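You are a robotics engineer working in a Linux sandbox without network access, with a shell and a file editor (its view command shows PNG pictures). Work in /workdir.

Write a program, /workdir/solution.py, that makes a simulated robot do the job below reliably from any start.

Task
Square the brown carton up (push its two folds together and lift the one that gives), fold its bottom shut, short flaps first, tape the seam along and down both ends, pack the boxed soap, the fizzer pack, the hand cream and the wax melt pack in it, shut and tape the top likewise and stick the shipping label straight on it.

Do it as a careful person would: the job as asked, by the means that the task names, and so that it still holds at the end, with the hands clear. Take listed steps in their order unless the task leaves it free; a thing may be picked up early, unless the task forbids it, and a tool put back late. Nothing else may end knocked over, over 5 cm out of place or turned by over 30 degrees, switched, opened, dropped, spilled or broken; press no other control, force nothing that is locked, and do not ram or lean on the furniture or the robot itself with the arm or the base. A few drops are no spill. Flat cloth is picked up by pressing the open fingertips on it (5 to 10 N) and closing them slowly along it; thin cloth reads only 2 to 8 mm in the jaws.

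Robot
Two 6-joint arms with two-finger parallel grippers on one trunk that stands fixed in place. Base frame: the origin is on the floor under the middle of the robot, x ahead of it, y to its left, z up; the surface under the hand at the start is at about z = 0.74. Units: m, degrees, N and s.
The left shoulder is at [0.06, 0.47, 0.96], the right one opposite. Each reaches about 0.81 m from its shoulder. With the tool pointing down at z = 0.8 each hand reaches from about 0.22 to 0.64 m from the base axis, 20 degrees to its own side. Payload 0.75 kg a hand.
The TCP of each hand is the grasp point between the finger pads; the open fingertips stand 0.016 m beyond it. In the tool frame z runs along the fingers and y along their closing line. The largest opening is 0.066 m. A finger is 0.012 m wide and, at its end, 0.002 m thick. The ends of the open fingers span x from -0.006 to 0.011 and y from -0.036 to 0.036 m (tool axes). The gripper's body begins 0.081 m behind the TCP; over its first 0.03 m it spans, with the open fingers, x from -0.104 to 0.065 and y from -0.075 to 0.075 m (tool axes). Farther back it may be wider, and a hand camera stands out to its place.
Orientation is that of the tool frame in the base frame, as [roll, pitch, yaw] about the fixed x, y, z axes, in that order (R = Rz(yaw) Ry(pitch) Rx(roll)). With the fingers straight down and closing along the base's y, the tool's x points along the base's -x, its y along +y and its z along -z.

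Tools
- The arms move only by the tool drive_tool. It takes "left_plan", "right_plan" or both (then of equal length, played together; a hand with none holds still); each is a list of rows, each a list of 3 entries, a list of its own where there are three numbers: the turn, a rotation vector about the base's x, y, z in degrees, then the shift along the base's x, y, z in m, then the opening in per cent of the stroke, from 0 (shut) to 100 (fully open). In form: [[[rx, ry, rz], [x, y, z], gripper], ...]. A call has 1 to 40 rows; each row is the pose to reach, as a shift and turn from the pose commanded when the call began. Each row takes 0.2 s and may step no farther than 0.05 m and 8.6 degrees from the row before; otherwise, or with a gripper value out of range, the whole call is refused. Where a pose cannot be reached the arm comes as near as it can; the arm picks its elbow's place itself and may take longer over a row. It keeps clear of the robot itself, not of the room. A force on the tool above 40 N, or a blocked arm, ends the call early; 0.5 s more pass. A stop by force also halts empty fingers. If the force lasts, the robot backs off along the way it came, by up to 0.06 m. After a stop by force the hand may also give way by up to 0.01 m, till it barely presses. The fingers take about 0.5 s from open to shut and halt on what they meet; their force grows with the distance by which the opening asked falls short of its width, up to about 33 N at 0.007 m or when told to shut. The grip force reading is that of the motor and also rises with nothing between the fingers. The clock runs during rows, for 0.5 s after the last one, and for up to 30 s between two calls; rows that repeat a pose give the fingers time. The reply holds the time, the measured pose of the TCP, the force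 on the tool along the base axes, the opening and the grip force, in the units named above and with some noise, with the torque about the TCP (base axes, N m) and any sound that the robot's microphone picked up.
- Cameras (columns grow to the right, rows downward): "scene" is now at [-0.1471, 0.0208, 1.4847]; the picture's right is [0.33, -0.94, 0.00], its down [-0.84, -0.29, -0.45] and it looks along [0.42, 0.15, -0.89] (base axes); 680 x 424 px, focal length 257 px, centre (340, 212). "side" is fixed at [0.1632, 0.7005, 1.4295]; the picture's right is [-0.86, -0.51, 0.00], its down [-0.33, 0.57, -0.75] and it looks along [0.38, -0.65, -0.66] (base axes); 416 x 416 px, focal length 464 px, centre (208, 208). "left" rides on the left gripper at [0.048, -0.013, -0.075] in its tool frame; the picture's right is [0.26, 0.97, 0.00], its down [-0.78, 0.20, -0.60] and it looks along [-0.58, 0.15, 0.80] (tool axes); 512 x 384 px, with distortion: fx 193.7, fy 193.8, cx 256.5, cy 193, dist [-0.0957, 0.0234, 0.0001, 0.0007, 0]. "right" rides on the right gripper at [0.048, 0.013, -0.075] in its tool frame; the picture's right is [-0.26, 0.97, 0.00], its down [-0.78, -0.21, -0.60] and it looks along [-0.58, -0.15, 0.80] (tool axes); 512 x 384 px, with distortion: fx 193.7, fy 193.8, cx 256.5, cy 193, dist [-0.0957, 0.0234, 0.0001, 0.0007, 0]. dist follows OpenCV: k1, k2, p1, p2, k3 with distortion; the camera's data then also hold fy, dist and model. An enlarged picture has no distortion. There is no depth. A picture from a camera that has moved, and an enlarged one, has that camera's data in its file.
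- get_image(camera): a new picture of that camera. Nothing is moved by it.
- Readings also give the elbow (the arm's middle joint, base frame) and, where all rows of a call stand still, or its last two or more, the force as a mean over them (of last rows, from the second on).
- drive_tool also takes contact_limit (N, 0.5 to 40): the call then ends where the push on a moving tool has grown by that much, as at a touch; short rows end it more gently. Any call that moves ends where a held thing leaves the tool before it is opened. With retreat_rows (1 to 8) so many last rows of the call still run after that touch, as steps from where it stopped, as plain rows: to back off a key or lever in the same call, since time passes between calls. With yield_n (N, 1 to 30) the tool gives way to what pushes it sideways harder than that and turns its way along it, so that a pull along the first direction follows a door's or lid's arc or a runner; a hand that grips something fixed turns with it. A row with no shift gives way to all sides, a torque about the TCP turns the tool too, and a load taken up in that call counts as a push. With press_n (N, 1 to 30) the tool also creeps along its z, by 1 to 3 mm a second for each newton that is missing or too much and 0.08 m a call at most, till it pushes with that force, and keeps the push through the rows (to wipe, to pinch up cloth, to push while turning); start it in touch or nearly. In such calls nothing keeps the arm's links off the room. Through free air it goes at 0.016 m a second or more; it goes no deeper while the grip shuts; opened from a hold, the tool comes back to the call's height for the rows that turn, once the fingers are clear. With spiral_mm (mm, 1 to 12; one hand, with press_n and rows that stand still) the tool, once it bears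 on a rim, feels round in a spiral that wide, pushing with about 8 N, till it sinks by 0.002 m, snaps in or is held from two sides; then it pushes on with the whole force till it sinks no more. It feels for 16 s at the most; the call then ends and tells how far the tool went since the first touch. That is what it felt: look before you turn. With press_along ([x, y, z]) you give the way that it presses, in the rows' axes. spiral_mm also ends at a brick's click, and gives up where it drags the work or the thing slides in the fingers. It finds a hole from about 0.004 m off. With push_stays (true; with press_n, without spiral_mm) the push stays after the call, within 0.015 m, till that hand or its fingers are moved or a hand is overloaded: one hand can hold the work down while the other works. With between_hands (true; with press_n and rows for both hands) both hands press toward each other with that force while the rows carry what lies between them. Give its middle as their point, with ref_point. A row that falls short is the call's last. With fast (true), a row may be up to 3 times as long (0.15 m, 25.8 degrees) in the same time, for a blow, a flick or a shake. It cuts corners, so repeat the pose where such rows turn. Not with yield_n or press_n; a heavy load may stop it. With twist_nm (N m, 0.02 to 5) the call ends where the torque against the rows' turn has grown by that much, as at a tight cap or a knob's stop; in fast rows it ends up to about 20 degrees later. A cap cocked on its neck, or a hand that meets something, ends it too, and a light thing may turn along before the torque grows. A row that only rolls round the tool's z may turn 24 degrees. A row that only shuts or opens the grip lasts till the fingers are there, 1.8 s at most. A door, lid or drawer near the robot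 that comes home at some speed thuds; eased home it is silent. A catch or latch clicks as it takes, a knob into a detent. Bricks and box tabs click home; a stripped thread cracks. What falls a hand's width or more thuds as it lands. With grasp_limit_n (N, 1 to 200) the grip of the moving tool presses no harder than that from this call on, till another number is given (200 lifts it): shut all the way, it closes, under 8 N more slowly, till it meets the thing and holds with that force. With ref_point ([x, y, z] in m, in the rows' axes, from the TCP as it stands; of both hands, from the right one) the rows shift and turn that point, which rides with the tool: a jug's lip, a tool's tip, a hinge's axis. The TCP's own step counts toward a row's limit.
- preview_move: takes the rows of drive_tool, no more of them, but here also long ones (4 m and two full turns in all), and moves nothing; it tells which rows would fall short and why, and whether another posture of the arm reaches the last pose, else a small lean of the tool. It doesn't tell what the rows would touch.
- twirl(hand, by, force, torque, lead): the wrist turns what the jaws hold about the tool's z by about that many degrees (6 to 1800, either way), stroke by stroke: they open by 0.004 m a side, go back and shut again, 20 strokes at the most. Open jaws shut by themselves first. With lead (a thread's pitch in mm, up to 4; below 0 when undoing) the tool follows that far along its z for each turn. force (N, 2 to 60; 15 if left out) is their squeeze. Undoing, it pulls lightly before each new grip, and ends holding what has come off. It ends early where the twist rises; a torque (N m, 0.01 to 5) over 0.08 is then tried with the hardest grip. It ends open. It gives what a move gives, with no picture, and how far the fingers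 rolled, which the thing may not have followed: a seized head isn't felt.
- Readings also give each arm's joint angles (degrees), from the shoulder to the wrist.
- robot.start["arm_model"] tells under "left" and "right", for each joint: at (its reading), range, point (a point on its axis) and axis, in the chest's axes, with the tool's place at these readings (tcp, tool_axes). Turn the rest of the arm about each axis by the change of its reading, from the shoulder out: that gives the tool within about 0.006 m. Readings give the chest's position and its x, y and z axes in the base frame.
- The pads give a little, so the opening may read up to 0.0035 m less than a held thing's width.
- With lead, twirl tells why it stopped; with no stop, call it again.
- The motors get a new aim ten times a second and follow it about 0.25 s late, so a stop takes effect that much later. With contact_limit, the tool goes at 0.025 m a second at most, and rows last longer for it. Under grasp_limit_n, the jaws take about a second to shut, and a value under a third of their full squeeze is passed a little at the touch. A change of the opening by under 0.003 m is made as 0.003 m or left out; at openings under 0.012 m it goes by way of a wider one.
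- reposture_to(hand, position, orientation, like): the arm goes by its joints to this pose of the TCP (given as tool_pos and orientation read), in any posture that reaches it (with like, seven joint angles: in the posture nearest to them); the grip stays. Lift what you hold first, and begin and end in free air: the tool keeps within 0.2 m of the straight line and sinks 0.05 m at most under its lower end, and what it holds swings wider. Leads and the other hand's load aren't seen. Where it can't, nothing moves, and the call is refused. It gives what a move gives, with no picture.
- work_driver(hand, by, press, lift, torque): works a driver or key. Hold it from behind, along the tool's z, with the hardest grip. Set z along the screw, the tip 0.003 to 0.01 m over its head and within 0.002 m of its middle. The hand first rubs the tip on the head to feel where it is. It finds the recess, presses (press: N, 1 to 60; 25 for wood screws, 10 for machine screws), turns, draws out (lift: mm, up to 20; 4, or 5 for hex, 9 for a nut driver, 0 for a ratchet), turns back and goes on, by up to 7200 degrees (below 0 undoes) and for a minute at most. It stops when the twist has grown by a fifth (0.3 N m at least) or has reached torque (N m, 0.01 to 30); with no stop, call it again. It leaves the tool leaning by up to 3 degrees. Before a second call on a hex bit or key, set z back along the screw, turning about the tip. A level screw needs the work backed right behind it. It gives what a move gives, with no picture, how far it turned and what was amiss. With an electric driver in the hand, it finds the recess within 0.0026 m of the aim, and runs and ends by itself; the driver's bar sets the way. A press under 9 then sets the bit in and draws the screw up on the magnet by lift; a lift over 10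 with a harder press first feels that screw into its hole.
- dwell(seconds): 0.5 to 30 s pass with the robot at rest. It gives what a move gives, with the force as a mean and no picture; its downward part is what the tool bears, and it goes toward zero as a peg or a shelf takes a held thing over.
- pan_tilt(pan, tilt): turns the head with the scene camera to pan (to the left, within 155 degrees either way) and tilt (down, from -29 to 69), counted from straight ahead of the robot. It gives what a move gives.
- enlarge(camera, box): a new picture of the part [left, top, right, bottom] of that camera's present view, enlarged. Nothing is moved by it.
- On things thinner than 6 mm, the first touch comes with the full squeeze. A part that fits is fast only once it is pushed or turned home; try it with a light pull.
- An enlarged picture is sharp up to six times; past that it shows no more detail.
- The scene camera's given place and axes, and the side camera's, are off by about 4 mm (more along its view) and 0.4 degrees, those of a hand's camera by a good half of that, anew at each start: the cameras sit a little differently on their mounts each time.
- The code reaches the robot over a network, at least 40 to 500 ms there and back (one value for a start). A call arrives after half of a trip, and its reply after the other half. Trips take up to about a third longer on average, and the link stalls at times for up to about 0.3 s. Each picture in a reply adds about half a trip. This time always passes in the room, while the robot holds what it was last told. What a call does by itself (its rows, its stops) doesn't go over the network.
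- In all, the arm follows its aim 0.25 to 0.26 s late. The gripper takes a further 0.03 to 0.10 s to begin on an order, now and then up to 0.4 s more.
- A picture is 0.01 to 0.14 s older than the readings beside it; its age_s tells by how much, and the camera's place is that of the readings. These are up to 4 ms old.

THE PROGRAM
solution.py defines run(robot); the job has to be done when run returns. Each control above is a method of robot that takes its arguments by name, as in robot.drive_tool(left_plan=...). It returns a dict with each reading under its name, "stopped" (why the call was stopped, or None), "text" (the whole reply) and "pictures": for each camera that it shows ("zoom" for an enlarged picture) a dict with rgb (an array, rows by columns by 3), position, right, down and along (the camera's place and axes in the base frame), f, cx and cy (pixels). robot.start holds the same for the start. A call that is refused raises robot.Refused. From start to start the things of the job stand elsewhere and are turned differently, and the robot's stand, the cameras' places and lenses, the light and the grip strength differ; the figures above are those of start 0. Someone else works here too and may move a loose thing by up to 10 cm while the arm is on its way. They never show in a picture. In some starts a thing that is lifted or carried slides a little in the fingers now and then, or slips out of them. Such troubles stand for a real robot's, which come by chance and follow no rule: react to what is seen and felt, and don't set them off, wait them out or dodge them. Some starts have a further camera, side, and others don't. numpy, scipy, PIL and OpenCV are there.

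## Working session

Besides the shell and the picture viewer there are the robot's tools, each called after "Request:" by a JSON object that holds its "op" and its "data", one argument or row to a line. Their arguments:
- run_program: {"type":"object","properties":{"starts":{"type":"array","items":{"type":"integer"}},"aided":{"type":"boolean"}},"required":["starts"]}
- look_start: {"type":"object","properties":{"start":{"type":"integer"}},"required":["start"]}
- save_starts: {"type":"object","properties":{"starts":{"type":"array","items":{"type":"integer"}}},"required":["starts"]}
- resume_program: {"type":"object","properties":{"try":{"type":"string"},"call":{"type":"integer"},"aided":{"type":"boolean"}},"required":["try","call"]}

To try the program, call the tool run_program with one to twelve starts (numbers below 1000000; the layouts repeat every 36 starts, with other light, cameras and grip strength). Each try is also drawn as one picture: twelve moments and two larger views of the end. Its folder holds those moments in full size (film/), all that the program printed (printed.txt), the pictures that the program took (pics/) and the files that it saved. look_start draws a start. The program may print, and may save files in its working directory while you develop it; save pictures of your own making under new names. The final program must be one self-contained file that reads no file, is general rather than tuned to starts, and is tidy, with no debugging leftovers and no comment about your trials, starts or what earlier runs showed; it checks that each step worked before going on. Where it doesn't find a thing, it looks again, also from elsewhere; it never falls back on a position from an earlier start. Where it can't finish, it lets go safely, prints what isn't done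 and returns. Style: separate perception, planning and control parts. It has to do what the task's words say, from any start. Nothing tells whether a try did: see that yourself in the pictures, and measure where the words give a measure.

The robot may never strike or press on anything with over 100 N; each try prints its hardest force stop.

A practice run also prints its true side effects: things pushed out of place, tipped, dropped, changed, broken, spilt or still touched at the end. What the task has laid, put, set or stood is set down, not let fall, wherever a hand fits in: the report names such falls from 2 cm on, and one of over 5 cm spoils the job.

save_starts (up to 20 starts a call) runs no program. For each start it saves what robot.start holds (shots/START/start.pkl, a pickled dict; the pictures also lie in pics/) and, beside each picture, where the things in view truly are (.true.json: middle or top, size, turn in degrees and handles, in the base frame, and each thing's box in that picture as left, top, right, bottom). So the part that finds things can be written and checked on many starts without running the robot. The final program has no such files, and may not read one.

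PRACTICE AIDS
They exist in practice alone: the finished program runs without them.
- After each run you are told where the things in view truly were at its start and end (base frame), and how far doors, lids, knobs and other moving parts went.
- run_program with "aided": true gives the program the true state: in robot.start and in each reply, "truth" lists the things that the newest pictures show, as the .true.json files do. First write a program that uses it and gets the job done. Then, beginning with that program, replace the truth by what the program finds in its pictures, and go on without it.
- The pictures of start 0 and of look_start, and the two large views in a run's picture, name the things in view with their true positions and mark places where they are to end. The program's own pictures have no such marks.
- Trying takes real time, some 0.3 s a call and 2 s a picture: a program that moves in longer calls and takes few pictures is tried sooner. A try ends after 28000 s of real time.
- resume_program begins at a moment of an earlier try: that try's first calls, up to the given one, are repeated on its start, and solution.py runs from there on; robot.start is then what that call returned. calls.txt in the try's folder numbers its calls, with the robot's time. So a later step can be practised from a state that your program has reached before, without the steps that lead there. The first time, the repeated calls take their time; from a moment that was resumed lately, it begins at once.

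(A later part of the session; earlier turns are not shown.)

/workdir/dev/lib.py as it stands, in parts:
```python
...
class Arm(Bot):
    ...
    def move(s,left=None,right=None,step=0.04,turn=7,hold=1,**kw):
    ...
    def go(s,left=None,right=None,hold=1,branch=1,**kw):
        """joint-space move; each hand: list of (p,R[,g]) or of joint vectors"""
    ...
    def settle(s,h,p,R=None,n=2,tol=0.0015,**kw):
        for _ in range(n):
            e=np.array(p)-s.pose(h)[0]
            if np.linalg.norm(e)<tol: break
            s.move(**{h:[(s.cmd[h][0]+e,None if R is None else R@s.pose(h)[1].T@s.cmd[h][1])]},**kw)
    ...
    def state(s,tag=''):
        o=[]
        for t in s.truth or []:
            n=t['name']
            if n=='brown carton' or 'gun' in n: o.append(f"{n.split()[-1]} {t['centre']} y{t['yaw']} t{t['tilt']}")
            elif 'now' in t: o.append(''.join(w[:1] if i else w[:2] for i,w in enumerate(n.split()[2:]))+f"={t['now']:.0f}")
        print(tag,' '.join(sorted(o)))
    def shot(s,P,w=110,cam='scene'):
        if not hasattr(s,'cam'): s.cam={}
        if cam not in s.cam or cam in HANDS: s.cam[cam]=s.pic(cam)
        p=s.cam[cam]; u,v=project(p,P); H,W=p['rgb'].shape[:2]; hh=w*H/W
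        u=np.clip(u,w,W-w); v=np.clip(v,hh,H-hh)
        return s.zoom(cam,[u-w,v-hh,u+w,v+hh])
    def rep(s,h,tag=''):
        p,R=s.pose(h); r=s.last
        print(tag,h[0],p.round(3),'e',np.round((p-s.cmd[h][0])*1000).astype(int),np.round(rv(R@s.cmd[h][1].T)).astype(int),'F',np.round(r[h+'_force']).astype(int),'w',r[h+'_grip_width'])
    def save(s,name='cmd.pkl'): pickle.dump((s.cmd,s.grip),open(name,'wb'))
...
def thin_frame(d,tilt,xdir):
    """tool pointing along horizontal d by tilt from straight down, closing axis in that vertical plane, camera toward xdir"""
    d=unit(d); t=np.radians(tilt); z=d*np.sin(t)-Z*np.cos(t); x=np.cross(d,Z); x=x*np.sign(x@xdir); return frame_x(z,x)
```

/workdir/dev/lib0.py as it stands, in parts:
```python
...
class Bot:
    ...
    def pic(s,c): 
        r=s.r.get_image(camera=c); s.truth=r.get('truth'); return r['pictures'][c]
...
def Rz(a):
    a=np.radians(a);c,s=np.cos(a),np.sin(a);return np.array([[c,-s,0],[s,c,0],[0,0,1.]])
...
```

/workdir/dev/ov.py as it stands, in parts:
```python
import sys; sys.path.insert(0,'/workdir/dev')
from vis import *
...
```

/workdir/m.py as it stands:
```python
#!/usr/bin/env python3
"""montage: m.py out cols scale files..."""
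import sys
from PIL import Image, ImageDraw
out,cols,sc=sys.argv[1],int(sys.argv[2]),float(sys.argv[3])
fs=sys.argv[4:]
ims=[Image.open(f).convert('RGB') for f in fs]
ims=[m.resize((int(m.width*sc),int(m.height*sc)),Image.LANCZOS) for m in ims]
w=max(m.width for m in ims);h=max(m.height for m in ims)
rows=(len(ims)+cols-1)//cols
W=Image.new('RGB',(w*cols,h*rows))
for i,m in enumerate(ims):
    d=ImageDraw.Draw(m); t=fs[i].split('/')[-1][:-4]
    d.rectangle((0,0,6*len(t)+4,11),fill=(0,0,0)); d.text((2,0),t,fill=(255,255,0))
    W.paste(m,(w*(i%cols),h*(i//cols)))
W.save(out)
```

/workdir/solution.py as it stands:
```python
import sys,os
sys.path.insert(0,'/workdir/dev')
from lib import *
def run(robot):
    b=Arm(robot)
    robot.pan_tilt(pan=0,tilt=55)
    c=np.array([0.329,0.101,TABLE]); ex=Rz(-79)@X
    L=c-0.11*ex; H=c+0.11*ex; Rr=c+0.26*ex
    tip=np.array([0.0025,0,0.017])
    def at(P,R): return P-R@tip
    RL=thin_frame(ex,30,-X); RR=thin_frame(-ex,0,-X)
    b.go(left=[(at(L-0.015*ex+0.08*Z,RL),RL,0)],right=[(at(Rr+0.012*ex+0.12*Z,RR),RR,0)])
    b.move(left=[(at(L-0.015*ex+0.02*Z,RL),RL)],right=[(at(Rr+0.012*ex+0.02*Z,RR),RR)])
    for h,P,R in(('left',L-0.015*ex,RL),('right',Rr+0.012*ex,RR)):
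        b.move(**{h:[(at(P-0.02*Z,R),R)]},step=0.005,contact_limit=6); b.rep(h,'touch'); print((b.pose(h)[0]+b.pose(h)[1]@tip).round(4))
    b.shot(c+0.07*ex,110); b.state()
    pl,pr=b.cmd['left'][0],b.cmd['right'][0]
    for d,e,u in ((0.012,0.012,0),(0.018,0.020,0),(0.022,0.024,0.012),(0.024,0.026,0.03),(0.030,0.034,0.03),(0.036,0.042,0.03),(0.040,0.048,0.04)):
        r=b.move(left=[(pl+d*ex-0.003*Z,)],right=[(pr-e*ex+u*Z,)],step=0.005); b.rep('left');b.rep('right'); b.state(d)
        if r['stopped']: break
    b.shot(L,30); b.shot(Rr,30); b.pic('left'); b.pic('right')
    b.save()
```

View /tmp/a.png

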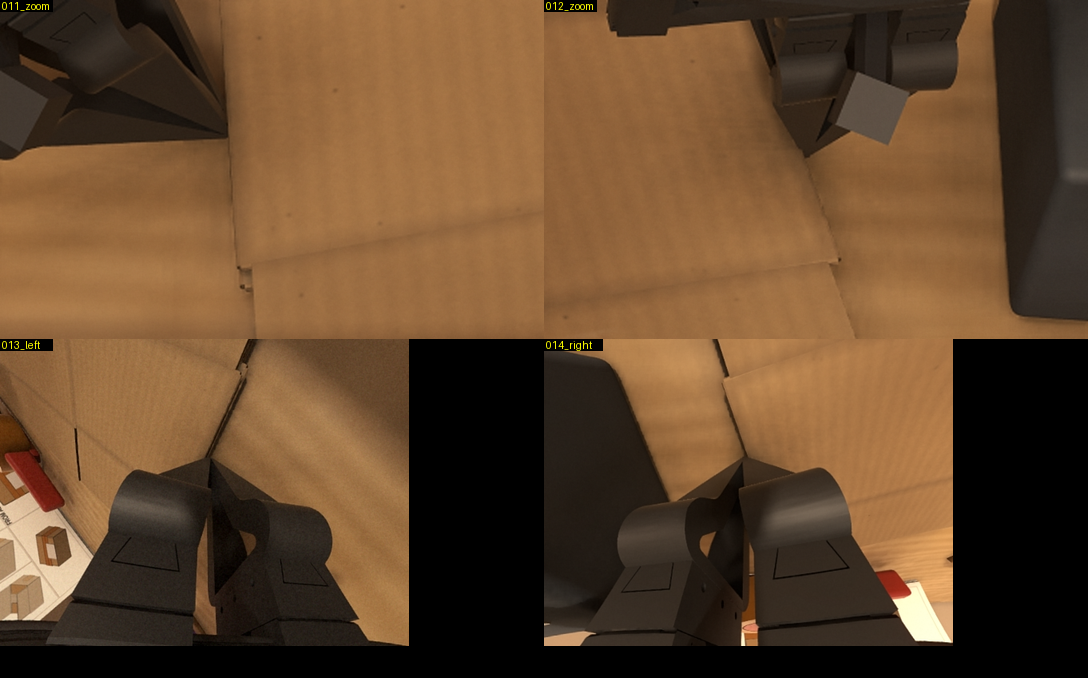

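```bash
cd /workdir; python3 - <<'EOF'
s=open('solution.py').read()
i=s.index("    for d,e,u in")
s=s[:i]+'''    for d,e,u in ((0,0.022,0),(0,0.030,0),(0,0.034,0.012),(0,0.036,0.03),(0,0.042,0.03),(0,0.048,0.03),(0,0.054,0.035),(0,0.060,0.04)):
        r=b.move(right=[(pr-e*ex+u*Z,)],step=0.005); b.rep('left');b.rep('right'); b.state(e)
        if r['stopped']: break
    b.shot(L,30); b.shot(Rr,30)
    b.save()
'''
open('solution.py','w').write(s)
EOF
```

```text
(no output)
```

Request:
{"op": "run_program", "data": {
  "starts": [4],
  "aided": true
}}

```text
start 4: the program ran to its end; ended at 22 s after 17 calls; force stops 0; side effects: order carton is still touched; order carton back is still touched; picture: runs/013_start4/film.png
truly, at the start (base frame, m): brown carton middle [0.329, 0.101, 0.742], turned -79.0 degrees; boxed soap middle [0.576, 0.211, 0.763], turned 70.0 degrees; brown carton inside top [0.286, 0.092, 0.818], turned -79.0 degrees; fizzer pack middle [0.612, 0.308, 0.767], turned 70.0 degrees; hand cream middle [0.5, 0.241, 0.764], turned 70.0 degrees; wax melt pack middle [0.538, 0.339, 0.761], turned 70.0 degrees; shipping label middle [0.338, -0.268, 0.815], turned -95.0 degrees; pink rosette middle [0.438, 0.474, 0.786], turned -90.0 degrees; brown carton back bottom flap middle [0.272, -0.063, 0.751], turned to 0.0 degrees (shut 90.0, open 0.0); brown carton back wall middle [0.359, -0.046, 0.751], turned to 178.0 degrees (shut 90.0, open 0.0); brown carton right bottom flap middle [0.283, -0.097, 0.744], turned to -0.0 degrees (shut 90.0, open 0.0); brown carton right wall middle [0.366, -0.08, 0.744], turned to 2.0 degrees (shut 90.0, open 0.0); hat box price card middle [0.512, 0.47, 0.783], turned -90.0 degrees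; brown carton front bottom flap middle [0.242, 0.084, 0.742], turned to 0.0 degrees (shut 90.0, open 0.0); greeting card pick middle [0.578, 0.472, 0.805], turned -90.0 degrees; brown carton left bottom flap middle [0.239, 0.119, 0.748], turned to 0.0 degrees (shut 90.0, open 0.0)
truly, at the end (base frame, m): brown carton middle [0.332, 0.119, 0.753], turned -77.0 degrees; boxed soap middle [0.576, 0.211, 0.763], turned 70.0 degrees; brown carton inside top [0.288, 0.114, 0.83], turned -77.0 degrees; fizzer pack middle [0.612, 0.308, 0.767], turned 70.0 degrees; hand cream middle [0.5, 0.241, 0.764], turned 70.0 degrees; wax melt pack middle [0.538, 0.339, 0.761], turned 70.0 degrees; shipping label middle [0.338, -0.268, 0.815], turned -95.0 degrees; brown carton right wall middle [0.375, -0.061, 0.769], turned to 2.0 degrees (shut 90.0, open 0.0); brown carton left wall middle [0.324, 0.153, 0.757], turned to 2.0 degrees (shut 90.0, open 0.0); brown carton left top flap middle [0.407, 0.173, 0.757], turned to 0.0 degrees (shut 90.0, open 0.0); brown carton back wall middle [0.367, -0.026, 0.773], turned to 178.0 degrees (shut 90.0, open 0.0); brown carton right bottom flap middle [0.293, -0.08, 0.769], turned to -0.0 degrees (shut 90.0, open 0.0); brown carton left bottom flap middle [0.242, 0.134, 0.758], turned to 0.0 degrees (shut 90.0, open 0.0); label feeder middle [0.364, -0.27, 0.777], turned -95.0 degrees; brown carton front top flap middle [0.419, 0.14, 0.753], turned to -0.0 degrees (shut 90.0, open 0.0); brown carton back bottom flap middle [0.281, -0.046, 0.773], turned to 0.0 degrees (shut 90.0, open 0.0)
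truly, parts that move: brown carton back bottom flap turns from 90 (shut) to 0 (open) degrees: 0 at the start, 0 to 0 on the way, 0 at the end; brown carton back wall turns from 90 (shut) to 0 (open) degrees: 178 at the start, 178 to 178 on the way, 178 at the end; brown carton right bottom flap turns from 90 (shut) to 0 (open) degrees: -0 at the start, -0 to -0 on the way, -0 at the end; brown carton right wall turns from 90 (shut) to 0 (open) degrees: 2 at the start, 2 to 2 on the way, 2 at the end; brown carton front bottom flap turns from 90 (shut) to 0 (open) degrees: 0 at the start, 0 to 0 on the way, 0 at the end; brown carton left bottom flap turns from 90 (shut) to 0 (open) degrees: 0 at the start, 0 to 0 on the way, 0 at the end; brown carton left wall turns from 90 (shut) to 0 (open) degrees: 2 at the start, 2 to 2 on the way, 2 at the end; brown carton left top flap turns from 90 (shut) to 0 (open) degrees: 0 at the start, 0 to 0 on the way, 0 at the end
  TEXT ['stopped in row 8 (left hand): touch']
touch l [0.306 0.234 0.752] e [0 0 0] [0 0 0] F [ 1 -1  1] w 0.0
[0.3053 0.2249 0.7368]
  TEXT ['stopped in row 9 (right hand): touch']
touch r [ 0.382 -0.164  0.756] e [0 0 0] [0 0 0] F [0 0 2] w 0.0
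[ 0.3797 -0.1645  0.7385]
 babf=0 batf=0 baw=178 carton [0.33, 0.101, 0.744] y-79.0 t1 lebf=0 letf=0 lew=2 ribf=-0 riw=2
 l [0.305 0.234 0.751] e [-1  1  0] [0 0 0] F [0 2 0] w 0.0
 r [ 0.38  -0.151  0.756] e [ 3 -8  0] [ 0  0 -1] F [-3 -7  2] w 0.0
0.022 babf=0 baw=178 carton [0.328, 0.115, 0.744] y-79.0 t1 frtf=-0 lebf=0 letf=0 lew=2 ribf=-0 riw=2
 l [0.305 0.235 0.751] e [-1  2 -1] [0 0 0] F [0 3 3] w 0.0
 r [ 0.383 -0.15   0.756] e [  7 -14   0] [-1  0 -1] F [ -4 -11   5] w 0.0
0.03 babf=0 baw=178 carton [0.329, 0.116, 0.744] y-78.0 t1 frtf=-0 lebf=0 letf=0 lew=2 ribf=-0 riw=2
 l [0.305 0.235 0.751] e [-1  2 -1] [0 0 0] F [-1  3  2] w 0.0
 r [ 0.381 -0.15   0.758] e [  5 -19 -10] [-2  1 -1] F [ 0 -7 -2] w 0.0
0.034 babf=0 baw=178 carton [0.328, 0.116, 0.744] y-79.0 t1 frtf=-0 lebf=0 letf=0 lew=2 ribf=-0 riw=2
 l [0.305 0.235 0.751] e [-1  2 -1] [0 0 0] F [-1  4  2] w 0.0
 r [ 0.38  -0.15   0.771] e [  5 -20 -14] [-2  1 -1] F [ 0 -8 -3] w 0.0
0.036 babf=0 baw=178 carton [0.328, 0.116, 0.748] y-79.0 t1 frtf=-0 lebf=0 letf=0 lew=2 ribf=-0 riw=2
 l [0.305 0.236 0.751] e [-1  2 -1] [0 0 0] F [-3  5  5] w 0.0
 r [ 0.382 -0.148  0.774] e [  9 -25 -11] [-2  1 -1] F [  0 -12  -2] w 0.0
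0.042 babf=0 baw=178 carton [0.329, 0.117, 0.749] y-78.0 t2 frtf=-0 lebf=0 letf=0 lew=2 ribf=-0 riw=2
 l [0.305 0.236 0.751] e [-1  2 -1] [0 0 0] F [-3  6  6] w 0.0
 r [ 0.388 -0.147  0.779] e [ 15 -30  -6] [-2  0 -2] F [ -2 -18   1] w 0.0
0.048 babf=0 baw=178 carton [0.33, 0.118, 0.75] y-77.0 t3 frtf=-0 lebf=0 letf=0 lew=2 ribf=-0 riw=2
 l [0.305 0.236 0.751] e [-1  3 -1] [0 0 0] F [-3  7  8] w 0.0
 r [ 0.391 -0.146  0.784] e [ 19 -34  -7] [-3  0 -2] F [ -2 -20   2] w 0.0
0.054 babf=0 baw=178 carton [0.331, 0.118, 0.752] y-77.0 t3 frtf=-0 lebf=0 letf=0 lew=2 ribf=-0 riw=2
 l [0.305 0.237 0.751] e [-1  3 -1] [0 0 0] F [-4  8  9] w 0.0
 r [ 0.394 -0.144  0.789] e [ 24 -39  -6] [-3  0 -3] F [ -1 -22   2] w 0.0
0.06 babf=0 baw=178 carton [0.332, 0.119, 0.753] y-77.0 t4 frtf=-0 lebf=0 letf=0 lew=2 ribf=-0 riw=2
```

```bash
cd /workdir
cat > solution.py <<'EOF'
import sys,os
sys.path.insert(0,'/workdir/dev')
from lib import *
def run(robot):
    b=Arm(robot)
    robot.pan_tilt(pan=0,tilt=55)
    c=np.array([0.343,0.183,TABLE]); ex=Rz(-87)@X
    L=c-0.11*ex; H=c+0.11*ex; Rr=c+0.26*ex
    tip=np.array([0.0025,0,0.017])
    def at(P,R): return P-R@tip
    RL=thin_frame(ex,40,-X); RR=thin_frame(-ex,20,-X)
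    b.go(left=[(at(L-0.04*ex+0.08*Z,RL),RL,0)],right=[(at(Rr+0.008*ex+0.12*Z,RR),RR,0)])
    b.move(left=[(at(L-0.04*ex+0.02*Z,RL),RL)],right=[(at(Rr+0.008*ex+0.04*Z,RR),RR)])
    b.move(left=[(at(L-0.06*ex,RL),RL)],step=0.005,contact_limit=6); b.rep('left','touch')
    b.move(right=[(at(Rr+0.008*ex+0.0*Z,RR),RR)],step=0.005,contact_limit=6); b.rep('right','touch')
    pr=b.cmd['right'][0]
    b.move(right=[(pr-0.04*ex+0.004*Z,)],step=0.005); b.rep('right'); b.state()
    b.move(right=[(pr-0.025*ex+0.004*Z,),(pr-0.025*ex-0.02*Z,)],step=0.005,contact_limit=6); b.rep('right','touch'); b.state()
    pr=b.cmd['right'][0]
    b.move(right=[(pr+0.008*Z,)],step=0.005); b.settle('right',pr+0.008*Z,n=3,tol=0.0005); b.rep('right'); pr=b.cmd['right'][0]
    b.shot(Rr,30); b.pic('right')
    for e,u in ((0.02,0),(0.035,0),(0.045,0.0),(0.05,0.012),(0.052,0.03),(0.060,0.03),(0.07,0.03),(0.078,0.035)):
        r=b.move(right=[(pr-e*ex+u*Z,)],step=0.005); b.rep('left');b.rep('right'); b.state(e)
        if r['stopped']: break
        if e==0.045: b.pic('left'); b.pic('right')
    b.pic('left'); b.pic('right')
    b.save()
EOF
```

```text
(no output)
```

Request:
{"op": "run_program", "data": {
  "starts": [2],
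  "aided": true
}}

```text
start 2: the program ran to its end; ended at 29 s after 26 calls; force stops 0; side effects: none; picture: runs/014_start2/film.png
truly, at the start (base frame, m): brown carton middle [0.343, 0.183, 0.742], turned -87.0 degrees; boxed soap middle [0.705, 0.406, 0.763], turned 171.0 degrees; brown carton inside top [0.298, 0.18, 0.818], turned -87.0 degrees; fizzer pack middle [0.603, 0.423, 0.767], turned 171.0 degrees; hand cream middle [0.69, 0.325, 0.764], turned 171.0 degrees; wax melt pack middle [0.587, 0.344, 0.761], turned 171.0 degrees; shipping label middle [0.366, -0.224, 0.815], turned -88.0 degrees; pink rosette middle [0.488, 0.524, 0.786], turned -90.0 degrees; brown carton back bottom flap middle [0.262, 0.028, 0.751], turned to 0.0 degrees (shut 90.0, open 0.0); brown carton back wall middle [0.351, 0.033, 0.751], turned to 178.0 degrees (shut 90.0, open 0.0); hat box price card middle [0.562, 0.52, 0.783], turned -90.0 degrees; brown carton back top flap middle [0.44, 0.038, 0.751], turned to 0.0 degrees (shut 90.0, open 0.0); brown carton front bottom flap middle [0.254, 0.178, 0.742], turned to 0.0 degrees (shut 90.0, open 0.0); brown carton left bottom flap middle [0.256, 0.213, 0.748], turned to 0.0 degrees (shut 90.0, open 0.0); greeting card pick middle [0.628, 0.522, 0.805], turned -90.0 degrees; brown carton left wall middle [0.341, 0.218, 0.748], turned to 2.0 degrees (shut 90.0, open 0.0)
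truly, at the end (base frame, m): brown carton middle [0.343, 0.183, 0.742], turned -87.0 degrees; boxed soap middle [0.705, 0.406, 0.763], turned 171.0 degrees; brown carton inside top [0.299, 0.181, 0.818], turned -87.0 degrees; fizzer pack middle [0.603, 0.423, 0.767], turned 171.0 degrees; hand cream middle [0.69, 0.325, 0.764], turned 171.0 degrees; wax melt pack middle [0.587, 0.344, 0.761], turned 171.0 degrees; shipping label middle [0.366, -0.224, 0.815], turned -88.0 degrees; brown carton back wall middle [0.351, 0.033, 0.751], turned to 178.0 degrees (shut 90.0, open 0.0); brown carton back top flap middle [0.439, 0.037, 0.751], turned to 0.0 degrees (shut 90.0, open 0.0); brown carton back bottom flap middle [0.262, 0.029, 0.751], turned to 0.0 degrees (shut 90.0, open 0.0); brown carton left wall middle [0.342, 0.218, 0.748], turned to 2.0 degrees (shut 90.0, open 0.0); brown carton left bottom flap middle [0.257, 0.214, 0.748], turned to 0.0 degrees (shut 90.0, open 0.0); brown carton left top flap middle [0.426, 0.222, 0.748], turned to 0.0 degrees (shut 90.0, open 0.0); brown carton front top flap middle [0.432, 0.187, 0.742], turned to -0.0 degrees (shut 90.0, open 0.0); brown carton front bottom flap middle [0.255, 0.178, 0.742], turned to -0.0 degrees (shut 90.0, open 0.0); pink rosette middle [0.488, 0.524, 0.786], turned -90.0 degrees
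truly, parts that move: brown carton back bottom flap turns from 90 (shut) to 0 (open) degrees: 0 at the start, 0 to 0 on the way, 0 at the end; brown carton back wall turns from 90 (shut) to 0 (open) degrees: 178 at the start, 178 to 178 on the way, 178 at the end; brown carton back top flap turns from 90 (shut) to 0 (open) degrees: 0 at the start, 0 to 0 on the way, 0 at the end; brown carton front bottom flap turns from 90 (shut) to 0 (open) degrees: 0 at the start, 0 to 0 on the way, -0 at the end; brown carton left bottom flap turns from 90 (shut) to 0 (open) degrees: 0 at the start, 0 to 0 on the way, 0 at the end; brown carton left wall turns from 90 (shut) to 0 (open) degrees: 2 at the start, 2 to 2 on the way, 2 at the end; brown carton left top flap turns from 90 (shut) to 0 (open) degrees: 0 at the start, 0 to 0 on the way, 0 at the end; brown carton front top flap turns from 90 (shut) to 0 (open) degrees: 0 at the start, 0 to 0 on the way, -0 at the end
touch l [0.333 0.361 0.756] e [-3 -2  3] [0 0 1] F [-4 -1  5] w 0.0
  TEXT ['stopped in row 9 (right hand): touch']
touch r [ 0.358 -0.09   0.773] e [0 0 0] [0 0 0] F [-1  0  3] w 0.0
 r [ 0.356 -0.053  0.778] e [ 0 -3  1] [0 0 0] F [-3 -4  2] w 0.0
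 babf=0 batf=0 baw=178 carton [0.343, 0.183, 0.742] y-87.0 t0 frbf=0 frtf=0 lebf=0 letf=0 lew=2
  TEXT ['stopped in row 9 (right hand): touch']
touch r [ 0.356 -0.061  0.761] e [0 0 0] [0 0 0] F [ 1  1 -1] w 0.0
 babf=0 batf=0 baw=178 carton [0.343, 0.183, 0.745] y-87.0 t1 frbf=0 frtf=0 lebf=0 letf=0 lew=2
 r [ 0.356 -0.061  0.77 ] e [-5 -3 -8] [-1  1  0] F [ 0  0 -3] w 0.0
 l [0.333 0.362 0.756] e [-3 -2  3] [0 0 0] F [-1  0  2] w 0.0
 r [ 0.363 -0.041  0.781] e [ 2 -3  4] [0 0 0] F [-3 -3  1] w 0.0
0.02 babf=0 batf=0 baw=178 carton [0.343, 0.183, 0.742] y-87.0 t0 frbf=-0 lebf=0 letf=0 lew=2 ribf=-0
 l [0.333 0.362 0.756] e [-3 -2  3] [0 0 0] F [-1  1  2] w 0.0
 r [ 0.362 -0.026  0.781] e [ 3 -3  3] [0 0 0] F [-3 -4  2] w 0.0
0.035 babf=0 batf=0 baw=178 carton [0.343, 0.183, 0.742] y-87.0 t0 frbf=-0 lebf=0 letf=0 lew=2 ribf=-0
 l [0.333 0.362 0.756] e [-3 -2  3] [0 0 0] F [-1 -1  1] w 0.0
 r [ 0.361 -0.016  0.78 ] e [ 2 -3  2] [0 0 0] F [-3 -4  1] w 0.0
0.045 babf=0 batf=0 baw=178 carton [0.343, 0.183, 0.742] y-87.0 t0 frbf=-0 frtf=-0 lebf=0 letf=0 lew=2 ribf=-0
 l [0.333 0.362 0.756] e [-3 -2  3] [0 0 0] F [0 0 1] w 0.0
 r [ 0.36  -0.013  0.784] e [ 1 -5 -5] [-1  0  0] F [-1 -2  0] w 0.0
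0.05 babf=0 batf=0 baw=178 carton [0.343, 0.183, 0.742] y-87.0 t0 frbf=-0 frtf=-0 lebf=0 letf=0 lew=2
 l [0.333 0.362 0.756] e [-3 -2  3] [0 0 0] F [-1  1  2] w 0.0
 r [ 0.359 -0.012  0.795] e [  0  -5 -13] [-1  1  0] F [ 1  0 -3] w 0.0
0.052 babf=0 batf=0 baw=178 carton [0.343, 0.183, 0.742] y-87.0 t0 frbf=-0 frtf=-0 lebf=0 letf=0 lew=2
 l [0.333 0.362 0.756] e [-3 -2  3] [0 0 0] F [0 0 1] w 0.0
 r [ 0.36  -0.003  0.804] e [ 1 -4 -4] [-1  0  0] F [-2 -3  0] w 0.0
0.06 babf=0 batf=0 baw=178 carton [0.343, 0.183, 0.742] y-87.0 t0 frbf=-0 frtf=-0 lebf=0 letf=0 lew=2
 l [0.333 0.362 0.756] e [-3 -2  3] [0 0 0] F [ 0 -1  0] w 0.0
 r [0.36  0.009 0.809] e [ 2 -3  1] [0 0 0] F [-3 -4  1] w 0.0
0.07 babf=0 batf=0 baw=178 carton [0.343, 0.183, 0.742] y-87.0 t0 frbf=-0 frtf=-0 lebf=0 letf=0 lew=2
 l [0.333 0.362 0.756] e [-3 -2  3] [0 0 0] F [-1  0  1] w 0.0
 r [0.36  0.017 0.813] e [ 2 -2  1] [0 0 0] F [-3 -5  1] w 0.0
0.078 babf=0 batf=0 baw=178 carton [0.343, 0.183, 0.742] y-87.0 t0 frbf=-0 frtf=-0 lebf=0 letf=0 lew=2
```

```bash
cd /workdir; d=$(ls -d runs/* | tail -1); python3 m.py /tmp/a.png 3 0.8 $(ls $d/pics/*.png | tail -6)
```

```text
(no output)
```

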